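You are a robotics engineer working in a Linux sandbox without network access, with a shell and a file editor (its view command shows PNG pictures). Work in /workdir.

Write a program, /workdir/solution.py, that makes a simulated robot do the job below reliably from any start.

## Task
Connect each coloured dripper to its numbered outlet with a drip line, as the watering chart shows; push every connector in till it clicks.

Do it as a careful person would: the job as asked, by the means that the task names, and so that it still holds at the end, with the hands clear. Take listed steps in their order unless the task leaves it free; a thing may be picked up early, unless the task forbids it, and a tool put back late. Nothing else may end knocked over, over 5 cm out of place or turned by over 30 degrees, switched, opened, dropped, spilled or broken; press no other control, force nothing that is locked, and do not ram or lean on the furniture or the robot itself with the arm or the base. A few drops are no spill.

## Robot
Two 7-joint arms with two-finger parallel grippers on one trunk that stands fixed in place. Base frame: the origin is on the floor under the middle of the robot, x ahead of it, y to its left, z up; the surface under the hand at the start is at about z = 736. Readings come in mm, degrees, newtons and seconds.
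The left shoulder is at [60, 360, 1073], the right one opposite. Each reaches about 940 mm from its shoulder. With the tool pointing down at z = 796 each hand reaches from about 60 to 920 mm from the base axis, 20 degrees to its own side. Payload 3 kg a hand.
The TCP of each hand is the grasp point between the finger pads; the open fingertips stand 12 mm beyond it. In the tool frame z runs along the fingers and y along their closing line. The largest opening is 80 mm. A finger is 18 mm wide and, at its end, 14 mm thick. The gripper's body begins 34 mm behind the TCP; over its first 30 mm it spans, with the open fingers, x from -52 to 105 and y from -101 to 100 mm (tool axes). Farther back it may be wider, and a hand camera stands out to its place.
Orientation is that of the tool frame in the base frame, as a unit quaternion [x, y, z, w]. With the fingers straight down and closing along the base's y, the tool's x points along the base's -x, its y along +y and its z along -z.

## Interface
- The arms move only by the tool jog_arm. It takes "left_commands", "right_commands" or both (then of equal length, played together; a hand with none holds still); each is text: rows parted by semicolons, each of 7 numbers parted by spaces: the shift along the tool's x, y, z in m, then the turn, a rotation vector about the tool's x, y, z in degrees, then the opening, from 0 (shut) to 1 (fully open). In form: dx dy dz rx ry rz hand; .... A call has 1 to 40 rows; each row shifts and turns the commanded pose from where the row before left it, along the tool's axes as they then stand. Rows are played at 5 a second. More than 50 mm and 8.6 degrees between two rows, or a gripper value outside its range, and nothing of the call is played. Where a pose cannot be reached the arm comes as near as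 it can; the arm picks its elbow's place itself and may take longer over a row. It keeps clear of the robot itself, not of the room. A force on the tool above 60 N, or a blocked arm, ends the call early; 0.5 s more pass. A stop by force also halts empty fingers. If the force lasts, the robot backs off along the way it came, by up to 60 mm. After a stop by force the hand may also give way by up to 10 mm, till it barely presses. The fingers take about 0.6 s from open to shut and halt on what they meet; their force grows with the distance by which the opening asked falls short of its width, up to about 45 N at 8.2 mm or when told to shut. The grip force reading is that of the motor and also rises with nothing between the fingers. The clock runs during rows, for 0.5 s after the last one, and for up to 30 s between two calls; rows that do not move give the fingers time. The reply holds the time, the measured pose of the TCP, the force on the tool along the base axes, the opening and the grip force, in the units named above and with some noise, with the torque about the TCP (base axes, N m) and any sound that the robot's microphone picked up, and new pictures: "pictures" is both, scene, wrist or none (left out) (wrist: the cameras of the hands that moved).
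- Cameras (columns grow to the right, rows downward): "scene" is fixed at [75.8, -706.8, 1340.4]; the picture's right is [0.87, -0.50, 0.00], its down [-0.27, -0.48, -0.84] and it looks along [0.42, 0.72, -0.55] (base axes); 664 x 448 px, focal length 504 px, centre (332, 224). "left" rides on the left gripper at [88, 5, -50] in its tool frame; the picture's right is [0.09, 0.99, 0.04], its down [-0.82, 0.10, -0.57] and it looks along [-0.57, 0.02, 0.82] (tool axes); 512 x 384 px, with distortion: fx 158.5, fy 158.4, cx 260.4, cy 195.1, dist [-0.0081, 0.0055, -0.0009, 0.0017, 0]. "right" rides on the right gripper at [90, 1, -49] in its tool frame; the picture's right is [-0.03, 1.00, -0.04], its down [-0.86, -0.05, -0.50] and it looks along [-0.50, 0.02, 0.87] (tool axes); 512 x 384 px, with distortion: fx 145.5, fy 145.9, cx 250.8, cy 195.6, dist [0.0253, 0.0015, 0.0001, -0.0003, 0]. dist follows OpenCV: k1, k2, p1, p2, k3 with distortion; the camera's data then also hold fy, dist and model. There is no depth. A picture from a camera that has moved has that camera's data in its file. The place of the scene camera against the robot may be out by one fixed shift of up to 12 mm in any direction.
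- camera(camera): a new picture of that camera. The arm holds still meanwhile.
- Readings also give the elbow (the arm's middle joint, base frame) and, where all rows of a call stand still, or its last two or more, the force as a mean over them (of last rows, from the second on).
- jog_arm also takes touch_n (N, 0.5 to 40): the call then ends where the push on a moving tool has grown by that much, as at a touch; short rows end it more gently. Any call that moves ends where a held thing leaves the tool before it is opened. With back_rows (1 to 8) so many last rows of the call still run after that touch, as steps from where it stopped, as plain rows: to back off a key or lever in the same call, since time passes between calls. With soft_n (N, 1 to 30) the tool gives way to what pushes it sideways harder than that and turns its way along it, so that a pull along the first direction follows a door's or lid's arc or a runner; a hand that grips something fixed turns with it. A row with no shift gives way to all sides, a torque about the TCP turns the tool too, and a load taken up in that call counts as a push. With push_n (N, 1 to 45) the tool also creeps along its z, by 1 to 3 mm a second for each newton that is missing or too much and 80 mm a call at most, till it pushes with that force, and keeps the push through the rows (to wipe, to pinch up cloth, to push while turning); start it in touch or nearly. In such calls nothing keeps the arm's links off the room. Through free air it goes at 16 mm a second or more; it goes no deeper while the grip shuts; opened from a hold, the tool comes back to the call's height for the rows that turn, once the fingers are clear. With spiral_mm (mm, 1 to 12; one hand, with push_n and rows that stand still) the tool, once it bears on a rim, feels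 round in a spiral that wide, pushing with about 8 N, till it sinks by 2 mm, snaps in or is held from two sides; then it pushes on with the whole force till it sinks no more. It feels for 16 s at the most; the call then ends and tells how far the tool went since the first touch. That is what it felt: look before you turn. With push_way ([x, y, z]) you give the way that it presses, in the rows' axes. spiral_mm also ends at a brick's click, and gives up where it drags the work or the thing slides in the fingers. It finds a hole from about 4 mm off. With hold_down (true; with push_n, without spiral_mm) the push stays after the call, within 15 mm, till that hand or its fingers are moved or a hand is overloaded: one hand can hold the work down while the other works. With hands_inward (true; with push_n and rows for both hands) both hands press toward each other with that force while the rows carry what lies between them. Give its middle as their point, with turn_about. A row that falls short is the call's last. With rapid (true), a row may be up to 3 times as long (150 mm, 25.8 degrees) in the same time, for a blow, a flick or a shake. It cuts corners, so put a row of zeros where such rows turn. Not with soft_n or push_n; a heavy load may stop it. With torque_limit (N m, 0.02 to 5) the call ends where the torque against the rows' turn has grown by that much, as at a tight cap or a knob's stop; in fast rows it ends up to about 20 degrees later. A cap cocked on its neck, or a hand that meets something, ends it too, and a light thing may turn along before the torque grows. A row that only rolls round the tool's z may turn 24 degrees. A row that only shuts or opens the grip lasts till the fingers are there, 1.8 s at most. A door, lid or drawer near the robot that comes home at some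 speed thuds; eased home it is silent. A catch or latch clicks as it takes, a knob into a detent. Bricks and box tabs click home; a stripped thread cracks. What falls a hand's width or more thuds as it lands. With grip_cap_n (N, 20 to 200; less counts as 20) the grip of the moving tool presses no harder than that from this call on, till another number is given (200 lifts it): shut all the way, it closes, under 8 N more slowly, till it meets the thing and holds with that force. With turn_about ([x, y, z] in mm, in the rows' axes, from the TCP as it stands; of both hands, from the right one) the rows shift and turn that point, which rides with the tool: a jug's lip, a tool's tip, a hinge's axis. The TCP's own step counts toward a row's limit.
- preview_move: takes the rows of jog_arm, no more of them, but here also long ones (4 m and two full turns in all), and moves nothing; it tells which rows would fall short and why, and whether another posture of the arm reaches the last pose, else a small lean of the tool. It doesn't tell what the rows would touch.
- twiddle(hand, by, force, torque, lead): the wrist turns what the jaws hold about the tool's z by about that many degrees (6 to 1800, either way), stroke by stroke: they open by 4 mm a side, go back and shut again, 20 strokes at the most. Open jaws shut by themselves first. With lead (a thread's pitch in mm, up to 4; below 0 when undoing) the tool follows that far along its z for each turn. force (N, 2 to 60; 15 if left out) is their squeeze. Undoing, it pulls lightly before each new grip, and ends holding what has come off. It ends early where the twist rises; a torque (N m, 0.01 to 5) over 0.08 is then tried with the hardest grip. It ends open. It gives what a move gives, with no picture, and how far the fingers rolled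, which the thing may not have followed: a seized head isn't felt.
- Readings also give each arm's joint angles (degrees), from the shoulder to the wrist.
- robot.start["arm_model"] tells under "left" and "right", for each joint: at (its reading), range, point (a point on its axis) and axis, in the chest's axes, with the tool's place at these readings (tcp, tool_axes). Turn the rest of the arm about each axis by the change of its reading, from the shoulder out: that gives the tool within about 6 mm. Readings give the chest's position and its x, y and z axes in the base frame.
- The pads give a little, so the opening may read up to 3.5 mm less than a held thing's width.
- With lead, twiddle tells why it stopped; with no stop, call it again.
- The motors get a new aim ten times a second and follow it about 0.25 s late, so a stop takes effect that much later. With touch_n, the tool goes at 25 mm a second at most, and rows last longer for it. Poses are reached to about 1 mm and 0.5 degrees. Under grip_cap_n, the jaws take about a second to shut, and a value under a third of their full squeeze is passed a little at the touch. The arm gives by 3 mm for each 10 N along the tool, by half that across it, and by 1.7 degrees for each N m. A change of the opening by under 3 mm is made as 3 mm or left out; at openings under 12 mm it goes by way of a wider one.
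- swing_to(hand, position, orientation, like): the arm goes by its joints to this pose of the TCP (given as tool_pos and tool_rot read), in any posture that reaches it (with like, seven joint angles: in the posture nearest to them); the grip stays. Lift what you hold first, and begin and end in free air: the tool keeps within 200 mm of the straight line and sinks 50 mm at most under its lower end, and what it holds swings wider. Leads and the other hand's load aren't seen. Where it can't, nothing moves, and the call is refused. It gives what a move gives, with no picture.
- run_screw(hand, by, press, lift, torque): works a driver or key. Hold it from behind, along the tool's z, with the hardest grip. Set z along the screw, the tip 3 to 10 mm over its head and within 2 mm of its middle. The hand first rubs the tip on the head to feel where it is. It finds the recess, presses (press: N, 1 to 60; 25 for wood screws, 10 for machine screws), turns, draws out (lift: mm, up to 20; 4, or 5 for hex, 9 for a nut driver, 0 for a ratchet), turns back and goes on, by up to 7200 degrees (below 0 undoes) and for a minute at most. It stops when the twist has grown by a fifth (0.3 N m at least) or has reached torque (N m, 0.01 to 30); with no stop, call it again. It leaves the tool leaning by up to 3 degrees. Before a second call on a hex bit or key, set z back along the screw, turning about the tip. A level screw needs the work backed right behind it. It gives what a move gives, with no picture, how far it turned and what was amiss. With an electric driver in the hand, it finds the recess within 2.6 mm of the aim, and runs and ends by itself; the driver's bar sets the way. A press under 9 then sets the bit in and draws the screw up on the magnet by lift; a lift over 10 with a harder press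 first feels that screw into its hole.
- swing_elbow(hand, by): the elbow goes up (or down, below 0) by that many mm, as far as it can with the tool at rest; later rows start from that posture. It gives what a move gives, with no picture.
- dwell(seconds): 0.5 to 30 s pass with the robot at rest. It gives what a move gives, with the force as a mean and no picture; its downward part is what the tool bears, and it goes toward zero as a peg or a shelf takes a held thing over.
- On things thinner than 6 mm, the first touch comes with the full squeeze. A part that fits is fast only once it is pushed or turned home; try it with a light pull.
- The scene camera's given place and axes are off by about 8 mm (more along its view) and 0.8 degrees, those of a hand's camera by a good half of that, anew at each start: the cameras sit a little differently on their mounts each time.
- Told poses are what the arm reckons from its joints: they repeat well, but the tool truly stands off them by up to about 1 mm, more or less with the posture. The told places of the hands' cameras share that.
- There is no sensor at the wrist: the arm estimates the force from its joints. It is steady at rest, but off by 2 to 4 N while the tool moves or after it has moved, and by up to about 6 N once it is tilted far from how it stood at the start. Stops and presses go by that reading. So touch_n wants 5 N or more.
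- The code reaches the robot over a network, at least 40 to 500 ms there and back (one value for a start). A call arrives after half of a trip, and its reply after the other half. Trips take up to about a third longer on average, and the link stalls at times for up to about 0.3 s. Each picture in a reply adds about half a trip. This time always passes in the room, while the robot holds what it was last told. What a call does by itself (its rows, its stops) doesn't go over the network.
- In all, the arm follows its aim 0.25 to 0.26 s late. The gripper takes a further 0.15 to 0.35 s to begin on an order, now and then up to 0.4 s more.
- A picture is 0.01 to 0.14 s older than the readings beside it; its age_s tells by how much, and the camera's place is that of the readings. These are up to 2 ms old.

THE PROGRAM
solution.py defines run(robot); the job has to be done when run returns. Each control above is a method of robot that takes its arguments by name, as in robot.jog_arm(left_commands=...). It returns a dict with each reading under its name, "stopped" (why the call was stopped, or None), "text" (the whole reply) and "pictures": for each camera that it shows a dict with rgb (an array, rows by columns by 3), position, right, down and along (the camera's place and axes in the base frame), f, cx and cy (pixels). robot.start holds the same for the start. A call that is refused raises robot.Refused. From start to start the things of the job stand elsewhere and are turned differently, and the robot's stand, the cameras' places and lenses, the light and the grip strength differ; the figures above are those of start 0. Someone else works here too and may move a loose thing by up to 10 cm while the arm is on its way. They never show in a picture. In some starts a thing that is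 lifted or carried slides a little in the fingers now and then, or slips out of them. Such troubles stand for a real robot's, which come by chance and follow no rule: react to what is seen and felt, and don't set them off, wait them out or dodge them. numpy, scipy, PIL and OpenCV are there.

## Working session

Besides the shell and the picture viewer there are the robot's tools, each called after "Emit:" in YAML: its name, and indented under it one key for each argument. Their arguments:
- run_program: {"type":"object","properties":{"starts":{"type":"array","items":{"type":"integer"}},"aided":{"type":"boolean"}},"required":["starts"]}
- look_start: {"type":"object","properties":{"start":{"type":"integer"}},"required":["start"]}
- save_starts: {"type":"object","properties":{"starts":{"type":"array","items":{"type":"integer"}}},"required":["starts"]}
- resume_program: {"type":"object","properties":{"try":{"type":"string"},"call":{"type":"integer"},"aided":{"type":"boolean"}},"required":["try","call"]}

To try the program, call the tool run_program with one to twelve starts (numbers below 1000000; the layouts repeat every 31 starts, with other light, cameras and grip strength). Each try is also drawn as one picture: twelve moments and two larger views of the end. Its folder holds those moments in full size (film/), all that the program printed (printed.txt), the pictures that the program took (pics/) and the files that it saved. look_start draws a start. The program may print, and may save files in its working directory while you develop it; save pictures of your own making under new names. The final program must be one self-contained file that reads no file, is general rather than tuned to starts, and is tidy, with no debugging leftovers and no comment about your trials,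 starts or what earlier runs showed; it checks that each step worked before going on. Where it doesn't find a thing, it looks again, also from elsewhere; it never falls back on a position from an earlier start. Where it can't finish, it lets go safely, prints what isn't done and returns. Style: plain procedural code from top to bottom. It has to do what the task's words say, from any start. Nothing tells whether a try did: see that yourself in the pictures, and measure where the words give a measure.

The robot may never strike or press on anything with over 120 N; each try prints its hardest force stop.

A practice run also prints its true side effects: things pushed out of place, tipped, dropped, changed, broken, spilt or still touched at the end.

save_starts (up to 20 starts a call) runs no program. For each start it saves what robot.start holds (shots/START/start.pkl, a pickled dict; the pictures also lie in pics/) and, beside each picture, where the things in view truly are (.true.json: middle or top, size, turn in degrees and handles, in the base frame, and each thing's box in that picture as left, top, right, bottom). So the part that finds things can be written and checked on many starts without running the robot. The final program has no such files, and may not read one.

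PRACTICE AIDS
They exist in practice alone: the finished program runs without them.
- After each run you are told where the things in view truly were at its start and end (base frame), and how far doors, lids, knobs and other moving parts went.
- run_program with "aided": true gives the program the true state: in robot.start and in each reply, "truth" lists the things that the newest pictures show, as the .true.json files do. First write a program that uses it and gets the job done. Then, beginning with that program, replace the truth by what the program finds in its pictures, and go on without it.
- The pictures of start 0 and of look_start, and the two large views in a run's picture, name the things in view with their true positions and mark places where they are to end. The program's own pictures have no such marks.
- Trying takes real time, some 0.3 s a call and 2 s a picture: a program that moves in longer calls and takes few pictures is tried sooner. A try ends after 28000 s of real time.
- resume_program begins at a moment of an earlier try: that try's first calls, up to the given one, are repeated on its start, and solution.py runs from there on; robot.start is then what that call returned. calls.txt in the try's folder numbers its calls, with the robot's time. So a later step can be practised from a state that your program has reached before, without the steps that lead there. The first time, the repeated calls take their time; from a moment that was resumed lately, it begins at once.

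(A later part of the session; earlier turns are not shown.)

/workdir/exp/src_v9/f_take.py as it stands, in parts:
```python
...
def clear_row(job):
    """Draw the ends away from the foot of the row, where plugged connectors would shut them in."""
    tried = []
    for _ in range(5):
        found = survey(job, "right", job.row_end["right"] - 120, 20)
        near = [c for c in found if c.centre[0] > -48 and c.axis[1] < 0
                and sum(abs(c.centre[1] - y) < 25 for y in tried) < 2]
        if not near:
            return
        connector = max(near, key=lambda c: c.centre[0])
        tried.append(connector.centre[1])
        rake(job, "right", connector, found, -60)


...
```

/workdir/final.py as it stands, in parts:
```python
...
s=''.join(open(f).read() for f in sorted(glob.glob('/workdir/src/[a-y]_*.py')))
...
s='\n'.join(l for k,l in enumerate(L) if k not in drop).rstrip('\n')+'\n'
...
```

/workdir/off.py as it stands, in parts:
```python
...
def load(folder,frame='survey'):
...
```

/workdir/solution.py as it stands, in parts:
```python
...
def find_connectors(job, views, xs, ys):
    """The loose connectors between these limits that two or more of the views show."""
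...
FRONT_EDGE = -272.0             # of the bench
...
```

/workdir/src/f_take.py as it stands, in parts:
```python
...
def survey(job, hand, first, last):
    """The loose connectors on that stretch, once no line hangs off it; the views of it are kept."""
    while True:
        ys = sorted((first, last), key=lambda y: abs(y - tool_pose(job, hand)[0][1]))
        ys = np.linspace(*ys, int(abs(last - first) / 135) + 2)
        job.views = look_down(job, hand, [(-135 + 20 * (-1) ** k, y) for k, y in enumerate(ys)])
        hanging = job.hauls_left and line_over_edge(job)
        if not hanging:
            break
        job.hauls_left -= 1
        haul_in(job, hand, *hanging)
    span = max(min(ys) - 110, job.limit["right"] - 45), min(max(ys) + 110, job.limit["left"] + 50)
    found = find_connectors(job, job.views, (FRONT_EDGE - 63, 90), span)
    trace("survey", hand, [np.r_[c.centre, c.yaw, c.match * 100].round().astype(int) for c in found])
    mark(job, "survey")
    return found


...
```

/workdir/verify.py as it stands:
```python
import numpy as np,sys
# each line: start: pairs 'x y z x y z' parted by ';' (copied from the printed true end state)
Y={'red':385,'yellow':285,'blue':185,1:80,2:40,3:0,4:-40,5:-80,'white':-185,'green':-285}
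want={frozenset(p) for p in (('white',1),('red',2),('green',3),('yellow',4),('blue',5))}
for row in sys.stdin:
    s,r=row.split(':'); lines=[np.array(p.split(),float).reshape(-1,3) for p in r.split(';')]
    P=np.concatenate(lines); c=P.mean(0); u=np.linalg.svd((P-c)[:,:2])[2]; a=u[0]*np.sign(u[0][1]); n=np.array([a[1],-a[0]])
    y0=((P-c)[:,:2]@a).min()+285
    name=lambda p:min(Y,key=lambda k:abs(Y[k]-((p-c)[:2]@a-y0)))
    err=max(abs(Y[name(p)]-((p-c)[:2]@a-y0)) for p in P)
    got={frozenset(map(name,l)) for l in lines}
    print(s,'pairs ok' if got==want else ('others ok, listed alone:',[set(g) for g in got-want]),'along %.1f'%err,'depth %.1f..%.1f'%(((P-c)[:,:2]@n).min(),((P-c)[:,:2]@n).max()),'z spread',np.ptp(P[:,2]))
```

```bash
cd /workdir && cp exp/final_v3.py solution.py; for d in runs/054_* runs/055_*; do echo $d; grep -E "survey|rake |choices|down|grasp|MISHAP|nudge" $d/trace.txt | grep -v "\.\. " | cut -c1-330 | head -20; done
```

```text
runs/054_start407
#5 t1286.7 survey right ([-48 -94   7 -77  89])
#5 t1286.7   choices ([-178.  -48. -110.] [-213.  -48.  -98.] [-202.  -48.  -87.] [-153.  -49.  -65.] [-62. -48. -53.] [-62. -48. -41.] [-64. -49. -29.] [-58. -49. -17.] [-24. -49.  -5.] [-32. -48.   6.] [-75. -48.  18.] [-93. -49.  30.] [-100.  -48.   42.] [-107.  -48.   54.])
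#5 t1286.7 rake right [-47.6 -94.5   7.5] -77.33 at -47.90 -1.42
#8 t1298.9   down [-0.1 -0.3  3. ] [-1.5 -1.3  1.3]
#18 t1318.7 survey right ([-48 -94   7 -78  89])
#18 t1318.7   choices ([-178.  -49. -110.] [-213.  -49.  -98.] [-202.  -48.  -87.] [-153.  -49.  -65.] [-64. -49. -53.] [-63. -48. -41.] [-64. -48. -29.] [-56. -48. -17.] [-52. -48.  -5.] [-56. -48.   7.] [-70. -48.  19.] [-87. -49.  31.] [-94. -48.  43.] [-107.  -48.   54.])
#18 t1318.7 rake right [-48.3 -94.4   7.5] -78.12 at -47.75 -1.03
#21 t1331.6   down [-0.3  0.5  2.7] [-4.  -0.   3.8]
#31 t1351.8 survey right ([-127  -96    7  -78   89])
#31 t1351.8   choices ([ -45. -101. -112.] [ -85. -101. -100.] [ -86. -103.  -88.] [-147. -117.  -67.] [ -57. -118.  -55.] [ -58. -118.  -43.] [ -59. -117.  -31.] [ -56. -115.  -19.] [ -18. -113.   -7.] [ -15. -111.    5.] [ -50. -107.   17.] [ -62. -104.   28.] [-62. -98.  40.] [-63. -95.  51.])
#31 t1351.8 rake right [-127.3  -96.     7.4] -77.72 at -111.45 1.12
#34 t1363.3   down [-0.7  0.6  0.8] [ 0.7  0.5 -1. ]
#44 t1381.9 survey right ([-166  -98    8  -77   91])
#47 t1394.6 grasp right [-165.9  -97.9    7.5  -77.3   -2.5   91.8] crowded 2 grip (0 19) 
#50 t1402.0   down [ 0.1 -0.5  0.3] [-0.9 -0.7 -1.1] [113.  42. -54. 147.  52.  28.  84.]
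#63 t1434.1 survey right ([-165 -218    8  -80   90])
#66 t1444.4 grasp right [-165.4 -218.5    8.2  -78.2   -5.3   91.3] crowded 0 grip (0 19) 
#69 t1451.8   down [ 0.2 -0.2  0.8] [-1.7  0.4 -2.1] [ 84.  28. -41. 159.  46.   8.  72.]
#104 t1569.0 survey right ([-167 -423    8  -81   90])
#107 t1579.7 grasp right [-167.1 -423.1    7.7  -80.1   -2.3   91.9] crowded 2 grip (0 19) 
runs/055_start406
#5 t1242.3 survey right ([ -89  -54    7 -106   84])
#5 t1242.3   choices ([-85. -67. -69.] [-86. -64. -57.] [-86. -63. -46.] [-87. -65. -25.] [-33. -62. -13.] [ -6. -60.  -1.] [-28. -58.  11.] [-59. -56.  23.] [-60. -54.  34.] [-60. -52.  46.] [-61. -51.  58.] [-62. -50.  70.] [-62. -49.  82.] [-63. -49.  94.])
#5 t1242.3 rake right [-89.2 -53.5   7. ] -105.76 at -60.07 -1.00
#8 t1251.8   down [ 0.4 -0.1  0.1] [ 2.5 -2.8  0.1]
#18 t1267.7 survey right ([-132  -55    7  -99   84])
#18 t1267.7   choices ([ -85. -110.  -71.] [ -86. -108.  -59.] [ -86. -107.  -47.] [ -87. -112.  -26.] [ -36. -110.  -14.] [  -7. -109.   -2.] [ -25. -107.   10.] [ -59. -104.   22.] [ -60. -102.   34.] [ -60. -100.   46.] [-61. -97.  57.] [-62. -94.  69.] [-62. -92.  81.] [-63. -89.  92.])
#18 t1267.7 rake right [-132.2  -55.2    6.8] -99.44 at -108.65 -1.72
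#21 t1278.1   down [1.3 0.1 3. ] [ 3.  -3.5  2. ]
#31 t1292.0 survey right ([-142  -58    7 -101   86])
#31 t1292.0   choices ([ -85. -120.  -73.] [ -86. -117.  -62.] [ -86. -117.  -50.] [ -87. -119.  -28.] [ -45. -117.  -16.] [ -42. -115.   -5.] [ -47. -113.    7.] [ -56. -111.   19.] [ -60. -109.   31.] [ -60. -106.   43.] [ -61. -103.   54.] [ -62. -100.   66.] [-62. -96.  78.] [-63. -92.  89.])
#31 t1292.0 rake right [-141.9  -57.7    6.9] -100.81 at -114.61 -0.62
#34 t1302.4   down [0.8 0.4 2.7] [ 2.5 -3.9  1.6]
#44 t1316.4 survey right ([-151  -60    8 -102   89])
#44 t1316.4   choices ([ -85. -128.  -76.] [ -86. -126.  -64.] [ -86. -125.  -53.] [ -87. -127.  -31.] [ -55. -125.  -19.] [ -47. -123.   -8.] [ -72. -121.    4.] [ -46. -118.   16.] [ -60. -116.   28.] [ -60. -113.   40.] [ -61. -110.   51.] [ -62. -106.   63.] [ -62. -103.   74.] [-63. -98.  86.])
#44 t1316.4 rake right [-150.6  -60.5    7.5] -101.80 at -123.59 -11.47
#47 t1326.8   down [2.1 0.9 3.2] [ 2.4 -3.1  1.9]
#57 t1340.5 survey right ([-158  -65    8 -100   90])
#60 t1352.4 grasp right [-157.9  -64.8    7.9  -99.5   -6.8   91.1] crowded 0 grip (0 19) 
#63 t1358.7   down [-0.2  0.1 -0.8] [ 0.5 -2.7  0.4] [120.  56. -62. 142.  70.  47.  99.]
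#94 t1454.5 survey right ([-144 -436    8  -52   91])
```

```bash
cd /workdir && grep -c "c.centre\[0\] > -48" src/f_take.py && sed -i 's/c.centre\[0\] > -48/c.centre[0] > -56/' src/f_take.py && python3 - <<'E'
p='/workdir/src/f_take.py'; s=open(p).read()
i=s.index('    found = find_connectors(job, job.views, (FRONT_EDGE - 63, 90), span)'); j=s.index('    return found\n',i)
print(s[i:j+20])
E
python3 final.py && python3 -c "import solution" && diff exp/final_v3.py solution.py
```

```text
1
    found = find_connectors(job, job.views, (FRONT_EDGE - 63, 90), span)
    trace("survey", hand, [np.r_[c.centre, c.yaw, c.match * 100].round().astype(int) for c in found])
    mark(job, "survey")
    return found


d
1700 lines; long: [] []
987,988c987,991
<     """Go over that pose on the bench, down into it, and let go."""
<     for goal, step in ((shifted(pose, 40 * UP), 15), (pose, 4)):
---
>     """Go over that pose on the bench, down into it, and let go.
> 
>     A hand that is held back goes down where it is, but keeps its body clear of the fixtures.
>     """
>     for rise, step in ((40, 15), (0, 4)):
990c993,995
<             if move(job, {hand: [goal]}, step=step, touch_n=touch) or tool_pose(job, hand)[0][2] < pose[0][2] + 18:
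---
>             arrived = move(job, {hand: [shifted(pose, rise * UP)]}, step=step, touch_n=touch)
>             x, y, z = tool_pose(job, hand)[0]
>             if arrived or z < pose[0][2] + 18:
992c997
<             goal[0][:2] = pose[0][:2] = tool_pose(job, hand)[0][:2]
---
>             pose = np.array([min(x, LANE), y, pose[0][2]]), pose[1]
1087c1092,1095
<     """Hook the line behind its connector with shut fingers and draw it away from the ports."""
---
>     """Hook the line behind its connector with shut fingers and draw it away from the ports.
> 
>     Where the line cannot be got at, or has been raked at in vain, the connector itself is hooked.
>     """
1092c1100,1101
<     line = line_behind(job.views, connector)
---
>     flank = connector.centre + np.arange(16, -13, -4)[:, None] * connector.axis + RADIUS * AHEAD
>     line = np.r_[flank, line_behind(job.views, connector)]
1095,1096c1104
<     for k in range(3, len(line) - 1):
<         y = line[k, 1]
---
>     for k, y in enumerate(line[:-1, 1]):
1099c1107
<         while clearance(job, pose_at(x, y), HAND + SHUT_FINGERS) < 2:
---
>         while x > behind - 40 and clearance(job, pose_at(x, y), HAND + SHUT_FINGERS) < 2:
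1102,1104c1110,1117
<         on_body = (abs(y - connector.centre[1]) < 28) + 2 * any(gap_to(other, fingers) < 3 for other in found)
<         worth = min(x - behind, 5) - 0.2 * k - 30 * on_body - 30 * (np.abs(plugs - y).min() < 42)
<         choices.append((worth, x, y))
---
>         on_body = (abs(y - connector.centre[1]) < 32) + 2 * any(gap_to(other, fingers) < 3 for other in found)
>         in_vain = sum(length(spot - (x, y)) < 14 for spot in job.raked_at)
>         on_plugged = np.interp(np.abs(plugs - y).min(), (20, 32, 44), (60, 20, 0))
>         hold = np.interp(x - behind, (-40, -3, 5), (-150, -3, 5))
>         if x > behind - 40:
>             choices.append((hold - 0.2 * k - 30 * (on_body + in_vain) - on_plugged, x, y))
>     if not choices:
>         raise Mishap("there is no room to rake a line free")
1105a1119
>     job.raked_at.append(np.array([x, y]))
1289c1303
<         near = [c for c in found if c.centre[0] > -48 and c.axis[1] < 0
---
>         near = [c for c in found if c.centre[0] > -56 and c.axis[1] < 0
1660c1674
<         last_seen=dict.fromkeys(HANDS), clicks=0, hauls_left=4,
---
>         last_seen=dict.fromkeys(HANDS), clicks=0, hauls_left=4, raked_at=[],
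```

```bash
cd /workdir && python3 - <<'E'
p='/workdir/src/f_take.py'; s=open(p).read()
i=s.index('    found = find_connectors(job, job.views, (FRONT_EDGE - 63, 90), span)'); j=s.index('    return found\n',i)
open(p,'w').write(s[:i]+'    return find_connectors(job, job.views, (FRONT_EDGE - 63, 90), span)\n'+s[j+len('    return found\n'):])
E
python3 final.py && python3 -c "import solution" && cp solution.py exp/final_v4.py && cp -r src exp/src_v10
```

```text
1699 lines; long: [] []
```

Emit:
run_program:
  starts: [411,412,413,415,416,428,435,437,438,468,469,441]

```text
start 411: the program ran to its end; ended at 1401 s after 613 calls; force stops 0; side effects: none; picture: runs/056_start411/film.png
truly, at the start (base frame, mm): drip line middle [449.0, 82.0, 749.0]; line connector middle [483.0, 349.0, 755.0], turned -8.0 degrees; line connector middle [385.0, -179.0, 755.0], turned 161.0 degrees; drip line middle [475.0, -64.0, 751.0]; line connector middle [535.0, 195.0, 755.0], turned -6.0 degrees; line connector middle [336.0, -286.0, 755.0], turned 134.0 degrees; drip line middle [490.0, 29.0, 749.0]; line connector middle [516.0, 287.0, 755.0], turned 34.0 degrees; line connector middle [420.0, -230.0, 755.0], turned 153.0 degrees; drip line middle [600.0, -111.0, 749.0]; line connector middle [649.0, 153.0, 755.0], turned -23.0 degrees; line connector middle [542.0, -373.0, 755.0], turned 165.0 degrees; drip line middle [552.0, 58.0, 749.0]; line connector middle [575.0, 326.0, 755.0], turned 1.0 degrees; line connector middle [505.0, -207.0, 755.0], turned 167.0 degrees; potted aster middle [691.0, -269.0, 849.0], turned -119.0 degrees
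truly, at the end (base frame, mm): drip line middle [572.0, 157.0, 762.0]; line connector middle [726.0, 306.0, 787.0], turned -102.0 degrees; line connector middle [642.0, -29.0, 787.0], turned -109.0 degrees; drip line middle [476.0, -178.0, 765.0]; line connector middle [564.0, -344.0, 787.0], turned 79.0 degrees; line connector middle [632.0, -67.0, 787.0], turned 80.0 degrees; drip line middle [547.0, 79.0, 763.0]; line connector middle [701.0, 209.0, 787.0], turned -102.0 degrees; line connector middle [623.0, -106.0, 787.0], turned -108.0 degrees; drip line middle [495.0, -94.0, 764.0]; line connector middle [588.0, -247.0, 787.0], turned 74.0 degrees; line connector middle [652.0, 10.0, 787.0], turned -112.0 degrees; drip line middle [520.0, 7.0, 764.0]; line connector middle [677.0, 112.0, 787.0], turned -103.0 degrees; line connector middle [614.0, -145.0, 787.0], turned -105.0 degrees; potted aster middle [836.0, 285.0, 834.0], turned -161.0 degrees
green: a connector is out of reach
All five drippers are connected.

start 412: the program ran to its end; ended at 1258 s after 555 calls; force stops 0; side effects: none; picture: runs/056_start412/film.png
truly, at the start (base frame, mm): drip line middle [509.0, 156.0, 737.0]; line connector middle [566.0, 405.0, 742.0], turned -43.0 degrees; line connector middle [567.0, -100.0, 742.0], turned -135.0 degrees; drip line middle [512.0, -28.0, 736.0]; line connector middle [546.0, 224.0, 742.0], turned 19.0 degrees; line connector middle [471.0, -280.0, 742.0], turned -163.0 degrees; drip line middle [614.0, 49.0, 736.0]; line connector middle [633.0, 310.0, 742.0], turned -19.0 degrees; line connector middle [533.0, -187.0, 742.0], turned 136.0 degrees; drip line middle [675.0, -74.0, 736.0]; line connector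 middle [736.0, 187.0, 742.0], turned -22.0 degrees; line connector middle [628.0, -339.0, 742.0], turned 168.0 degrees; drip line middle [685.0, 79.0, 738.0]; line connector middle [705.0, 348.0, 742.0], turned -14.0 degrees; line connector middle [638.0, -178.0, 742.0], turned 148.0 degrees; potted aster middle [840.0, 207.0, 822.0], turned -69.0 degrees
truly, at the end (base frame, mm): drip line middle [597.0, 75.0, 751.0]; line connector middle [742.0, 225.0, 774.0], turned -99.0 degrees; line connector middle [687.0, -96.0, 773.0], turned -103.0 degrees; drip line middle [618.0, 161.0, 749.0]; line connector middle [759.0, 323.0, 774.0], turned -99.0 degrees; line connector middle [701.0, -17.0, 773.0], turned -105.0 degrees; drip line middle [546.0, -180.0, 752.0]; line connector middle [646.0, -337.0, 774.0], turned 88.0 degrees; line connector middle [694.0, -56.0, 774.0], turned -99.0 degrees; drip line middle [575.0, 7.0, 750.0]; line connector middle [725.0, 126.0, 774.0], turned -99.0 degrees; line connector middle [681.0, -135.0, 774.0], turned -102.0 degrees; drip line middle [558.0, -91.0, 750.0]; line connector middle [663.0, -239.0, 774.0], turned 79.0 degrees; line connector middle [707.0, 23.0, 773.0], turned -141.0 degrees; potted aster middle [863.0, 308.0, 821.0], turned -103.0 degrees
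All five drippers are connected.

start 413: the program ran to its end; ended at 1418 s after 610 calls; force stops 0; side effects: none; picture: runs/056_start413/film.png
truly, at the start (base frame, mm): drip line middle [347.0, 194.0, 752.0]; line connector middle [284.0, 457.0, 757.0], turned 17.0 degrees; line connector middle [413.0, -67.0, 757.0], turned -158.0 degrees; drip line middle [421.0, 101.0, 752.0]; line connector middle [372.0, 367.0, 757.0], turned 5.0 degrees; line connector middle [469.0, -165.0, 757.0], turned -170.0 degrees; drip line middle [437.0, 279.0, 753.0]; line connector middle [505.0, 531.0, 758.0], turned -5.0 degrees; line connector middle [472.0, 29.0, 758.0], turned -118.0 degrees; drip line middle [565.0, 131.0, 752.0]; line connector middle [534.0, 396.0, 757.0], turned 7.0 degrees; line connector middle [543.0, -120.0, 758.0], turned 168.0 degrees; drip line middle [528.0, 241.0, 752.0]; line connector middle [524.0, 512.0, 757.0], turned -2.0 degrees; line connector middle [537.0, -29.0, 757.0], turned -178.0 degrees; potted aster middle [721.0, -48.0, 852.0], turned -124.0 degrees
truly, at the end (base frame, mm): drip line middle [451.0, 201.0, 766.0]; line connector middle [540.0, 392.0, 789.0], turned -80.0 degrees; line connector middle [589.0, 71.0, 790.0], turned -83.0 degrees; drip line middle [481.0, -53.0, 767.0]; line connector middle [626.0, -171.0, 790.0], turned 112.0 degrees; line connector middle [583.0, 110.0, 790.0], turned -88.0 degrees; drip line middle [439.0, 309.0, 764.0]; line connector middle [525.0, 491.0, 790.0], turned -80.0 degrees; line connector middle [577.0, 150.0, 790.0], turned -82.0 degrees; drip line middle [465.0, 47.0, 767.0]; line connector middle [611.0, -73.0, 790.0], turned -78.0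 degrees; line connector middle [570.0, 190.0, 789.0], turned -87.0 degrees; drip line middle [449.0, 136.0, 766.0]; line connector middle [555.0, 293.0, 789.0], turned -80.0 degrees; line connector middle [595.0, 31.0, 790.0], turned -83.0 degrees; potted aster middle [640.0, 522.0, 837.0], turned -80.0 degrees
All five drippers are connected.

start 415: the program ran to its end; ended at 1674 s after 717 calls; force stops 0; side effects: none; picture: runs/056_start415/film.png
truly, at the start (base frame, mm): drip line middle [373.0, 23.0, 739.0]; line connector middle [359.0, 287.0, 744.0], turned 16.0 degrees; line connector middle [442.0, -211.0, 744.0], turned -130.0 degrees; drip line middle [446.0, 25.0, 739.0]; line connector middle [398.0, 290.0, 744.0], turned 16.0 degrees; line connector middle [491.0, -241.0, 744.0], turned -162.0 degrees; drip line middle [519.0, 205.0, 739.0]; line connector middle [444.0, 465.0, 744.0], turned 16.0 degrees; line connector middle [590.0, -56.0, 744.0], turned -165.0 degrees; drip line middle [532.0, 64.0, 740.0]; line connector middle [553.0, 318.0, 744.0], turned 28.0 degrees; line connector middle [593.0, -183.0, 744.0], turned -148.0 degrees; drip line middle [504.0, 48.0, 739.0]; line connector middle [452.0, 301.0, 744.0], turned 32.0 degrees; line connector middle [556.0, -212.0, 744.0], turned -163.0 degrees; potted aster middle [678.0, 323.0, 824.0], turned -77.0 degrees
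truly, at the end (base frame, mm): drip line middle [451.0, 215.0, 752.0]; line connector middle [543.0, 409.0, 776.0], turned -83.0 degrees; line connector middle [579.0, 66.0, 776.0], turned -87.0 degrees; drip line middle [455.0, 125.0, 751.0]; line connector middle [553.0, 309.0, 776.0], turned -82.0 degrees; line connector middle [587.0, -14.0, 776.0], turned -88.0 degrees; drip line middle [452.0, 56.0, 752.0]; line connector middle [564.0, 210.0, 776.0], turned -82.0 degrees; line connector middle [592.0, -54.0, 776.0], turned 98.0 degrees; drip line middle [473.0, -127.0, 755.0]; line connector middle [612.0, -257.0, 777.0], turned -115.0 degrees; line connector middle [583.0, 26.0, 776.0], turned -86.0 degrees; drip line middle [461.0, -39.0, 754.0]; line connector middle [575.0, 106.0, 776.0], turned -83.0 degrees; line connector middle [603.0, -158.0, 776.0], turned -84.0 degrees; potted aster middle [666.0, 425.0, 823.0], turned -117.0 degrees
white: a connector is no longer where it was seen
All five drippers are connected.

start 416: the program ran to its end; ended at 1556 s after 671 calls; force stops 0; side effects: none; picture: runs/056_start416/film.png
truly, at the start (base frame, mm): drip line middle [356.0, 192.0, 738.0]; line connector middle [368.0, 462.0, 744.0], turned -3.0 degrees; line connector middle [331.0, -77.0, 744.0], turned 175.0 degrees; drip line middle [334.0, 47.0, 739.0]; line connector middle [338.0, 311.0, 744.0], turned 163.0 degrees; line connector middle [367.0, -220.0, 744.0], turned 2.0 degrees; drip line middle [394.0, 89.0, 738.0]; line connector middle [398.0, 350.0, 744.0], turned -13.0 degrees; line connector middle [498.0, -148.0, 744.0], turned -142.0 degrees; drip line middle [552.0, -80.0, 739.0]; line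 connector middle [497.0, 180.0, 744.0], turned 27.0 degrees; line connector middle [667.0, -305.0, 744.0], turned -117.0 degrees; drip line middle [485.0, 41.0, 738.0]; line connector middle [426.0, 305.0, 744.0], turned 13.0 degrees; line connector middle [539.0, -224.0, 744.0], turned -169.0 degrees; potted aster middle [623.0, 334.0, 824.0], turned -93.0 degrees
truly, at the end (base frame, mm): drip line middle [423.0, 132.0, 751.0]; line connector middle [512.0, 315.0, 776.0], turned -78.0 degrees; line connector middle [568.0, -5.0, 776.0], turned -87.0 degrees; drip line middle [416.0, 213.0, 751.0]; line connector middle [554.0, 74.0, 776.0], turned 102.0 degrees; drip line middle [431.0, 45.0, 752.0]; line connector middle [529.0, 216.0, 776.0], turned -79.0 degrees; line connector middle [575.0, -45.0, 776.0], turned -84.0 degrees; drip line middle [466.0, -139.0, 754.0]; line connector middle [561.0, 34.0, 776.0], turned -84.0 degrees; line connector middle [610.0, -246.0, 776.0], turned -77.0 degrees; drip line middle [445.0, -44.0, 753.0]; line connector middle [593.0, -148.0, 776.0], turned 84.0 degrees; line connector middle [547.0, 113.0, 776.0], turned -85.0 degrees; potted aster middle [615.0, 442.0, 823.0], turned -47.0 degrees; baby pumpkin middle [575.0, -704.0, 756.0], turned -80.0 degrees
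All five drippers are connected.

start 428: the program ran to its end; ended at 1488 s after 620 calls; force stops 0; side effects: none; picture: runs/056_start428/film.png
truly, at the start (base frame, mm): drip line middle [327.0, 110.0, 735.0]; line connector middle [391.0, 354.0, 742.0], turned -61.0 degrees; line connector middle [354.0, -142.0, 741.0], turned -149.0 degrees; drip line middle [410.0, 0.0, 737.0]; line connector middle [318.0, 244.0, 742.0], turned 13.0 degrees; line connector middle [403.0, -263.0, 741.0], turned 166.0 degrees; drip line middle [444.0, 176.0, 736.0]; line connector middle [463.0, 444.0, 741.0], turned -14.0 degrees; line connector middle [450.0, -94.0, 741.0], turned 178.0 degrees; drip line middle [565.0, -114.0, 736.0]; line connector middle [555.0, 154.0, 741.0], turned -9.0 degrees; line connector middle [570.0, -383.0, 741.0], turned 172.0 degrees; drip line middle [490.0, 1.0, 736.0]; line connector middle [485.0, 270.0, 741.0], turned 7.0 degrees; line connector middle [469.0, -268.0, 741.0], turned 178.0 degrees; potted aster middle [715.0, -145.0, 835.0], turned -88.0 degrees
truly, at the end (base frame, mm): drip line middle [444.0, 49.0, 749.0]; line connector middle [555.0, 206.0, 773.0], turned -79.0 degrees; line connector middle [584.0, -58.0, 773.0], turned -85.0 degrees; drip line middle [439.0, 217.0, 748.0]; line connector middle [532.0, 404.0, 773.0], turned -81.0 degrees; line connector middle [571.0, 61.0, 773.0], turned 100.0 degrees; drip line middle [444.0, 127.0, 750.0]; line connector middle [543.0, 305.0, 773.0], turned -82.0 degrees; line connector middle [580.0, -18.0, 773.0], turned -88.0 degrees; drip line middle [467.0, -137.0, 752.0]; line connector middle [607.0, -262.0, 773.0], turned 97.0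 degrees; line connector middle [575.0, 21.0, 773.0], turned -85.0 degrees; drip line middle [455.0, -52.0, 751.0]; line connector middle [596.0, -162.0, 773.0], turned 99.0 degrees; line connector middle [566.0, 101.0, 773.0], turned -89.0 degrees; potted aster middle [654.0, 425.0, 820.0], turned -120.0 degrees
green: there is no room for the fingers
green: there is no room for the fingers
All five drippers are connected.

start 435: the program ran to its end; ended at 1501 s after 654 calls; force stops 0; side effects: none; picture: runs/056_start435/film.png
truly, at the start (base frame, mm): drip line middle [351.0, 83.0, 734.0]; line connector middle [344.0, 354.0, 740.0], turned 2.0 degrees; line connector middle [352.0, -187.0, 740.0], turned -180.0 degrees; drip line middle [412.0, -127.0, 736.0]; line connector middle [400.0, 139.0, 740.0], turned 15.0 degrees; line connector middle [393.0, -396.0, 740.0], turned 170.0 degrees; drip line middle [412.0, 103.0, 734.0]; line connector middle [436.0, 365.0, 740.0], turned -22.0 degrees; line connector middle [426.0, -166.0, 740.0], turned -173.0 degrees; drip line middle [475.0, -21.0, 734.0]; line connector middle [486.0, 242.0, 740.0], turned 11.0 degrees; line connector middle [458.0, -285.0, 740.0], turned -170.0 degrees; drip line middle [518.0, 51.0, 734.0]; line connector middle [526.0, 321.0, 740.0], turned 2.0 degrees; line connector middle [526.0, -216.0, 740.0], turned -164.0 degrees; potted aster middle [676.0, 275.0, 820.0], turned -106.0 degrees
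truly, at the end (base frame, mm): drip line middle [447.0, 180.0, 747.0]; line connector middle [550.0, 370.0, 771.0], turned -86.0 degrees; line connector middle [568.0, 25.0, 772.0], turned -91.0 degrees; drip line middle [446.0, 95.0, 748.0]; line connector middle [555.0, 270.0, 771.0], turned -85.0 degrees; line connector middle [572.0, -55.0, 772.0], turned 104.0 degrees; drip line middle [442.0, 14.0, 748.0]; line connector middle [560.0, 170.0, 771.0], turned -83.0 degrees; line connector middle [574.0, -95.0, 772.0], turned 172.0 degrees; drip line middle [446.0, -81.0, 749.0]; line connector middle [580.0, -200.0, 772.0], turned 58.0 degrees; line connector middle [565.0, 65.0, 771.0], turned -96.0 degrees; drip line middle [452.0, -168.0, 749.0]; line connector middle [585.0, -300.0, 772.0], turned 97.0 degrees; line connector middle [570.0, -15.0, 772.0], turned 107.0 degrees; potted aster middle [661.0, 385.0, 819.0], turned -95.0 degrees
port yellow: a hand could not bring its connector where it should go
yellow: port yellow is empty
All five drippers are connected.

start 437: the program ran to its end; ended at 1511 s after 687 calls; force stops 1, the hardest at 61 N; side effects: none; picture: runs/056_start437/film.png
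truly, at the start (base frame, mm): drip line middle [260.0, 56.0, 741.0]; line connector middle [296.0, 311.0, 746.0], turned -32.0 degrees; line connector middle [282.0, -211.0, 746.0], turned -175.0 degrees; drip line middle [370.0, -65.0, 741.0]; line connector middle [287.0, 173.0, 746.0], turned 39.0 degrees; line connector middle [330.0, -322.0, 746.0], turned 164.0 degrees; drip line middle [450.0, 182.0, 742.0]; line connector middle [392.0, 436.0, 746.0], turned -132.0 degrees; line connector middle [483.0, -84.0, 746.0], turned -2.0 degrees; drip line middle [439.0, -26.0, 742.0]; line connector middle [446.0, 244.0, 747.0], turned -101.0 degrees; line connector middle [435.0, -297.0, 746.0], turned 170.0 degrees; drip line middle [423.0, 71.0, 741.0]; line connector middle [426.0, 342.0, 747.0], turned -57.0 degrees; line connector middle [423.0, -199.0, 746.0], turned 178.0 degrees; potted aster middle [594.0, 254.0, 826.0], turned -155.0 degrees
truly, at the end (base frame, mm): drip line middle [381.0, 172.0, 752.0]; line connector middle [489.0, 352.0, 778.0], turned -87.0 degrees; line connector middle [497.0, 7.0, 778.0], turned -95.0 degrees; drip line middle [377.0, 82.0, 755.0]; line connector middle [492.0, 252.0, 778.0], turned -88.0 degrees; line connector middle [499.0, -73.0, 778.0], turned -91.0 degrees; drip line middle [374.0, -93.0, 755.0]; line connector middle [503.0, -218.0, 778.0], turned 87.0 degrees; line connector middle [496.0, 47.0, 778.0], turned 94.0 degrees; drip line middle [376.0, -183.0, 756.0]; line connector middle [505.0, -318.0, 778.0], turned 91.0 degrees; line connector middle [498.0, -33.0, 778.0], turned 93.0 degrees; drip line middle [369.0, 17.0, 754.0]; line connector middle [494.0, 152.0, 778.0], turned -87.0 degrees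; line connector middle [500.0, -113.0, 778.0], turned 96.0 degrees; potted aster middle [600.0, 363.0, 825.0], turned -64.0 degrees
All five drippers are connected.

start 438: the program ran to its end; ended at 1570 s after 675 calls; force stops 0; side effects: none; picture: runs/056_start438/film.png
truly, at the start (base frame, mm): drip line middle [298.0, 131.0, 747.0]; line connector middle [431.0, -84.0, 752.0], turned -112.0 degrees; drip line middle [313.0, 17.0, 746.0]; line connector middle [307.0, 287.0, 751.0], turned -1.0 degrees; line connector middle [298.0, -252.0, 751.0], turned 178.0 degrees; drip line middle [469.0, 159.0, 746.0]; line connector middle [410.0, 413.0, 751.0], turned 34.0 degrees; line connector middle [482.0, -106.0, 751.0], turned -159.0 degrees; drip line middle [446.0, -42.0, 746.0]; line connector middle [448.0, 228.0, 751.0], turned 0.0 degrees; line connector middle [438.0, -313.0, 751.0], turned 178.0 degrees; drip line middle [380.0, -2.0, 747.0]; line connector middle [383.0, 250.0, 751.0], turned -42.0 degrees; line connector middle [501.0, -232.0, 752.0], turned -124.0 degrees; potted aster middle [600.0, 284.0, 831.0], turned -95.0 degrees; potted aster middle [627.0, -182.0, 845.0], turned -133.0 degrees
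truly, at the end (base frame, mm): drip line middle [383.0, 89.0, 760.0]; line connector middle [484.0, 274.0, 783.0], turned -85.0 degrees; line connector middle [512.0, -49.0, 783.0], turned -86.0 degrees; drip line middle [379.0, 182.0, 759.0]; line connector middle [475.0, 374.0, 783.0], turned -84.0 degrees; line connector middle [505.0, 30.0, 783.0], turned -90.0 degrees; drip line middle [376.0, 27.0, 760.0]; line connector middle [492.0, 175.0, 783.0], turned -84.0 degrees; line connector middle [516.0, -89.0, 783.0], turned -86.0 degrees; drip line middle [387.0, -81.0, 760.0]; line connector middle [525.0, -194.0, 783.0], turned -84.0 degrees; line connector middle [501.0, 70.0, 783.0], turned -87.0 degrees; drip line middle [397.0, -167.0, 761.0]; line connector middle [533.0, -293.0, 784.0], turned -95.0 degrees; line connector middle [508.0, -10.0, 783.0], turned -84.0 degrees; potted aster middle [596.0, 392.0, 830.0], turned -102.0 degrees
All five drippers are connected.

start 468: the program ran to its end; ended at 1435 s after 674 calls; force stops 0; side effects: none; picture: runs/056_start468/film.png
truly, at the start (base frame, mm): drip line middle [259.0, 57.0, 741.0]; line connector middle [297.0, 309.0, 746.0], turned -36.0 degrees; line connector middle [283.0, -209.0, 746.0], turned -177.0 degrees; drip line middle [370.0, -65.0, 741.0]; line connector middle [288.0, 172.0, 746.0], turned 38.0 degrees; line connector middle [330.0, -322.0, 746.0], turned 166.0 degrees; drip line middle [450.0, 184.0, 742.0]; line connector middle [393.0, 437.0, 746.0], turned -132.0 degrees; line connector middle [482.0, -82.0, 746.0], turned -4.0 degrees; drip line middle [439.0, -26.0, 742.0]; line connector middle [447.0, 244.0, 747.0], turned -159.0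 degrees; line connector middle [436.0, -297.0, 746.0], turned -1.0 degrees; drip line middle [423.0, 72.0, 741.0]; line connector middle [427.0, 342.0, 747.0], turned -73.0 degrees; line connector middle [423.0, -199.0, 746.0], turned 177.0 degrees; potted aster middle [622.0, -208.0, 840.0], turned -131.0 degrees
truly, at the end (base frame, mm): drip line middle [380.0, 172.0, 753.0]; line connector middle [497.0, 7.0, 778.0], turned -93.0 degrees; drip line middle [378.0, 80.0, 755.0]; line connector middle [492.0, 252.0, 778.0], turned -88.0 degrees; line connector middle [499.0, -73.0, 778.0], turned -94.0 degrees; drip line middle [378.0, -176.0, 757.0]; line connector middle [505.0, -318.0, 779.0], turned 117.0 degrees; line connector middle [498.0, -33.0, 778.0], turned 93.0 degrees; drip line middle [369.0, 18.0, 754.0]; line connector middle [494.0, 152.0, 778.0], turned -87.0 degrees; line connector middle [500.0, -113.0, 778.0], turned 89.0 degrees; drip line middle [372.0, -92.0, 755.0]; line connector middle [503.0, -218.0, 778.0], turned 91.0 degrees; line connector middle [496.0, 47.0, 778.0], turned 94.0 degrees; potted aster middle [600.0, 363.0, 825.0], turned -64.0 degrees; baby pumpkin middle [402.0, -765.0, 757.0], turned -89.0 degrees
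All five drippers are connected.

start 469: the program ran to its end; ended at 2275 s after 1077 calls; force stops 0; side effects: none; picture: runs/056_start469/film.png
truly, at the start (base frame, mm): drip line middle [297.0, 128.0, 747.0]; line connector middle [257.0, 390.0, 751.0], turned -175.0 degrees; line connector middle [430.0, -86.0, 752.0], turned 41.0 degrees; drip line middle [313.0, 17.0, 746.0]; line connector middle [307.0, 287.0, 751.0], turned -1.0 degrees; line connector middle [298.0, -252.0, 751.0], turned 179.0 degrees; drip line middle [470.0, 159.0, 746.0]; line connector middle [410.0, 413.0, 751.0], turned 34.0 degrees; line connector middle [481.0, -107.0, 751.0], turned -161.0 degrees; drip line middle [446.0, -42.0, 746.0]; line connector middle [448.0, 228.0, 751.0], turned 0.0 degrees; line connector middle [438.0, -313.0, 751.0], turned 178.0 degrees; drip line middle [380.0, -2.0, 747.0]; line connector middle [383.0, 250.0, 751.0], turned -42.0 degrees; line connector middle [499.0, -234.0, 752.0], turned -126.0 degrees; potted aster middle [600.0, 284.0, 831.0], turned -95.0 degrees
truly, at the end (base frame, mm): drip line middle [386.0, -75.0, 760.0]; line connector middle [525.0, -194.0, 783.0], turned -76.0 degrees; line connector middle [501.0, 70.0, 783.0], turned -91.0 degrees; drip line middle [380.0, 200.0, 759.0]; line connector middle [474.0, 373.0, 784.0], turned -85.0 degrees; line connector middle [505.0, 30.0, 783.0], turned -88.0 degrees; drip line middle [397.0, -170.0, 761.0]; line connector middle [509.0, -10.0, 783.0], turned -86.0 degrees; line connector middle [534.0, -293.0, 783.0], turned -85.0 degrees; drip line middle [384.0, 12.0, 760.0]; line connector middle [492.0, 175.0, 783.0], turned -84.0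 degrees; line connector middle [515.0, -89.0, 783.0], turned -94.0 degrees; drip line middle [389.0, 82.0, 758.0]; line connector middle [484.0, 274.0, 783.0], turned -84.0 degrees; line connector middle [511.0, -49.0, 783.0], turned -92.0 degrees; potted aster middle [596.0, 392.0, 830.0], turned -102.0 degrees
white: a connector is no longer where it was seen
white: a connector is no longer where it was seen
white: a connector is no longer where it was seen
white: no loose line can be taken
green: the fingers did not get down beside the connector
green: the fingers did not get down beside the connector
All five drippers are connected.

start 441: the program ran to its end; ended at 1306 s after 589 calls; force stops 0; side effects: none; picture: runs/056_start441/film.png
truly, at the start (base frame, mm): drip line middle [328.0, 190.0, 734.0]; line connector middle [381.0, 434.0, 739.0], turned -39.0 degrees; line connector middle [413.0, -54.0, 739.0], turned -149.0 degrees; drip line middle [476.0, -63.0, 734.0]; line connector middle [402.0, 197.0, 739.0], turned 16.0 degrees; line connector middle [546.0, -325.0, 739.0], turned -165.0 degrees; drip line middle [469.0, 247.0, 734.0]; line connector middle [465.0, 516.0, 740.0], turned -174.0 degrees; line connector middle [497.0, -21.0, 740.0], turned 12.0 degrees; drip line middle [542.0, 14.0, 736.0]; line connector middle [430.0, 251.0, 740.0], turned 13.0 degrees; line connector middle [555.0, -235.0, 739.0], turned 161.0 degrees; drip line middle [531.0, 123.0, 734.0]; line connector middle [484.0, 388.0, 739.0], turned 18.0 degrees; line connector middle [544.0, -145.0, 739.0], turned 167.0 degrees; potted aster middle [664.0, 352.0, 819.0], turned -70.0 degrees
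truly, at the end (base frame, mm): drip line middle [457.0, 164.0, 748.0]; line connector middle [560.0, 344.0, 771.0], turned -85.0 degrees; line connector middle [588.0, 20.0, 771.0], turned 97.0 degrees; drip line middle [452.0, 100.0, 748.0]; line connector middle [569.0, 245.0, 771.0], turned -85.0 degrees; line connector middle [592.0, -20.0, 771.0], turned -85.0 degrees; drip line middle [454.0, 260.0, 746.0]; line connector middle [581.0, 100.0, 771.0], turned 97.0 degrees; drip line middle [472.0, -96.0, 750.0]; line connector middle [609.0, -224.0, 772.0], turned 102.0 degrees; line connector middle [584.0, 60.0, 771.0], turned 97.0 degrees; drip line middle [462.0, -10.0, 748.0]; line connector middle [601.0, -124.0, 771.0], turned 94.0 degrees; line connector middle [577.0, 140.0, 771.0], turned 122.0 degrees; potted aster middle [659.0, 466.0, 818.0], turned -149.0 degrees; baby pumpkin middle [534.0, -677.0, 749.0], turned -85.0 degrees
All five drippers are connected.
```

```bash
cd /workdir && cmp solution.py exp/final_v4.py && cmp solution.py runs/056_start411/solution.py && echo "file is the tested one"; grep -nE "trace|truth|pickle|open\(|workdir" solution.py; python3 verify.py <<'E'
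411:726 306 787 642 -29 787;564 -344 787 632 -67 787;701 209 787 623 -106 787;588 -247 787 652 10 787;677 112 787 614 -145 787
412:742 225 774 687 -96 773;759 323 774 701 -17 773;646 -337 774 694 -56 774;725 126 774 681 -135 774;663 -239 774 707 23 773
413:540 392 789 589 71 790;626 -171 790 583 110 790;525 491 790 577 150 790;611 -73 790 570 190 789;555 293 789 595 31 790
415:543 409 776 579 66 776;553 309 776 587 -14 776;564 210 776 592 -54 776;612 -257 777 583 26 776;575 106 776 603 -158 776
416:512 315 776 568 -5 776;554 74 776;529 216 776 575 -45 776;561 34 776 610 -246 776;593 -148 776 547 113 776
428:555 206 773 584 -58 773;532 404 773 571 61 773;543 305 773 580 -18 773;607 -262 773 575 21 773;596 -162 773 566 101 773
435:550 370 771 568 25 772;555 270 771 572 -55 772;560 170 771 574 -95 772;580 -200 772 565 65 771;585 -300 772 570 -15 772
437:489 352 778 497 7 778;492 252 778 499 -73 778;503 -218 778 496 47 778;505 -318 778 498 -33 778;494 152 778 500 -113 778
438:484 274 783 512 -49 783;475 374 783 505 30 783;492 175 783 516 -89 783;525 -194 783 501 70 783;533 -293 784 508 -10 783
468:497 7 778;492 252 778 499 -73 778;505 -318 779 498 -33 778;494 152 778 500 -113 778;503 -218 778 496 47 778
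469:525 -194 783 501 70 783;474 373 784 505 30 783;509 -10 783 534 -293 783;492 175 783 515 -89 783;484 274 783 511 -49 783
441:560 344 771 588 20 771;569 245 771 592 -20 771;581 100 771;609 -224 772 584 60 771;601 -124 771 577 140 771
E
python3 - <<'E'
import glob,json,cv2,numpy as np
tiles=[]
def add(im,t):
    im=cv2.resize(im,(498,336),interpolation=cv2.INTER_AREA).copy(); cv2.putText(im,t,(5,20),0,0.6,(0,255,255),2); tiles.append(im)
for d in sorted(glob.glob('runs/056_*')): add(cv2.imread(sorted(glob.glob(d+'/film/*.png'))[-1]),d[-3:])
for s in (416,441,468):
    fs=sorted(glob.glob(f'runs/056_start{s}/pics/*_left.png'),key=lambda f:int(f.split('/')[-1].split('_')[0]))[-5:]
    f=max(fs,key=lambda f:json.load(open(f[:-4]+'.json'))['position'][1]); add(cv2.imread(f)[110:330,100:426][::-1,::-1],f'{s} red')
cv2.imwrite('/tmp/ends_v4.png',np.vstack([np.hstack(tiles[i:i+3]) for i in range(0,15,3)]))
E
```

```text
file is the tested one
411 pairs ok along 0.5 depth -0.7..0.6 z spread 0.0
412 pairs ok along 0.5 depth -0.5..0.4 z spread 1.0
413 pairs ok along 0.9 depth -0.7..0.2 z spread 1.0
415 pairs ok along 1.0 depth -0.8..0.6 z spread 1.0
416 ('others ok, listed alone:', [{2}]) along 1.0 depth -0.2..0.2 z spread 0.0
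428 pairs ok along 0.9 depth -0.3..0.6 z spread 0.0
435 pairs ok along 0.9 depth -0.7..0.3 z spread 1.0
437 pairs ok along 0.2 depth -0.3..0.5 z spread 0.0
438 pairs ok along 0.9 depth -0.5..0.6 z spread 1.0
468 ('others ok, listed alone:', [{2}]) along 0.1 depth -0.4..0.5 z spread 1.0
469 pairs ok along 1.3 depth -0.9..0.8 z spread 1.0
441 ('others ok, listed alone:', [{2}]) along 0.7 depth -0.6..0.5 z spread 1.0
```

View /tmp/ends_v4.png

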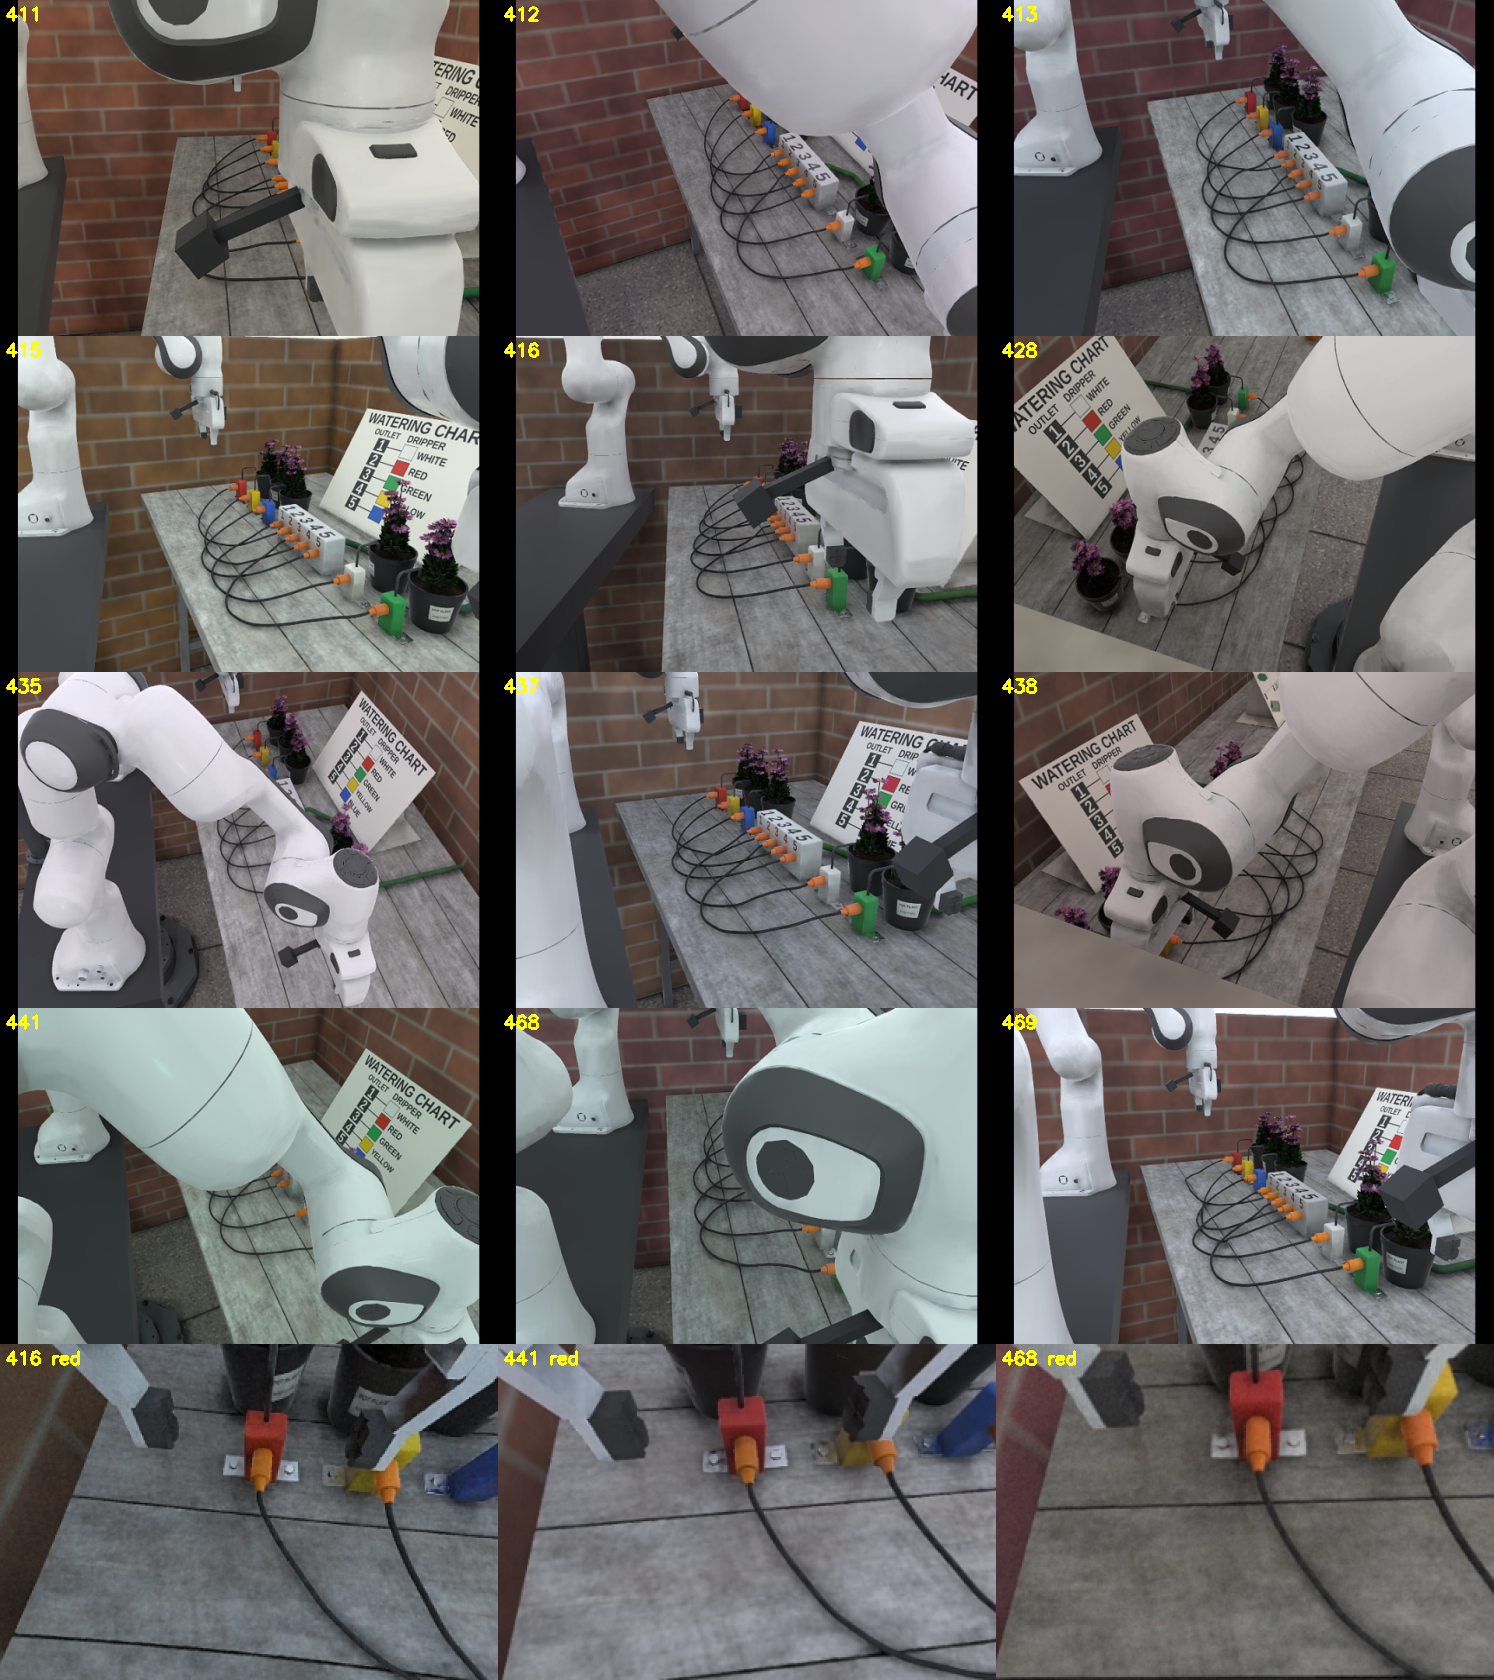

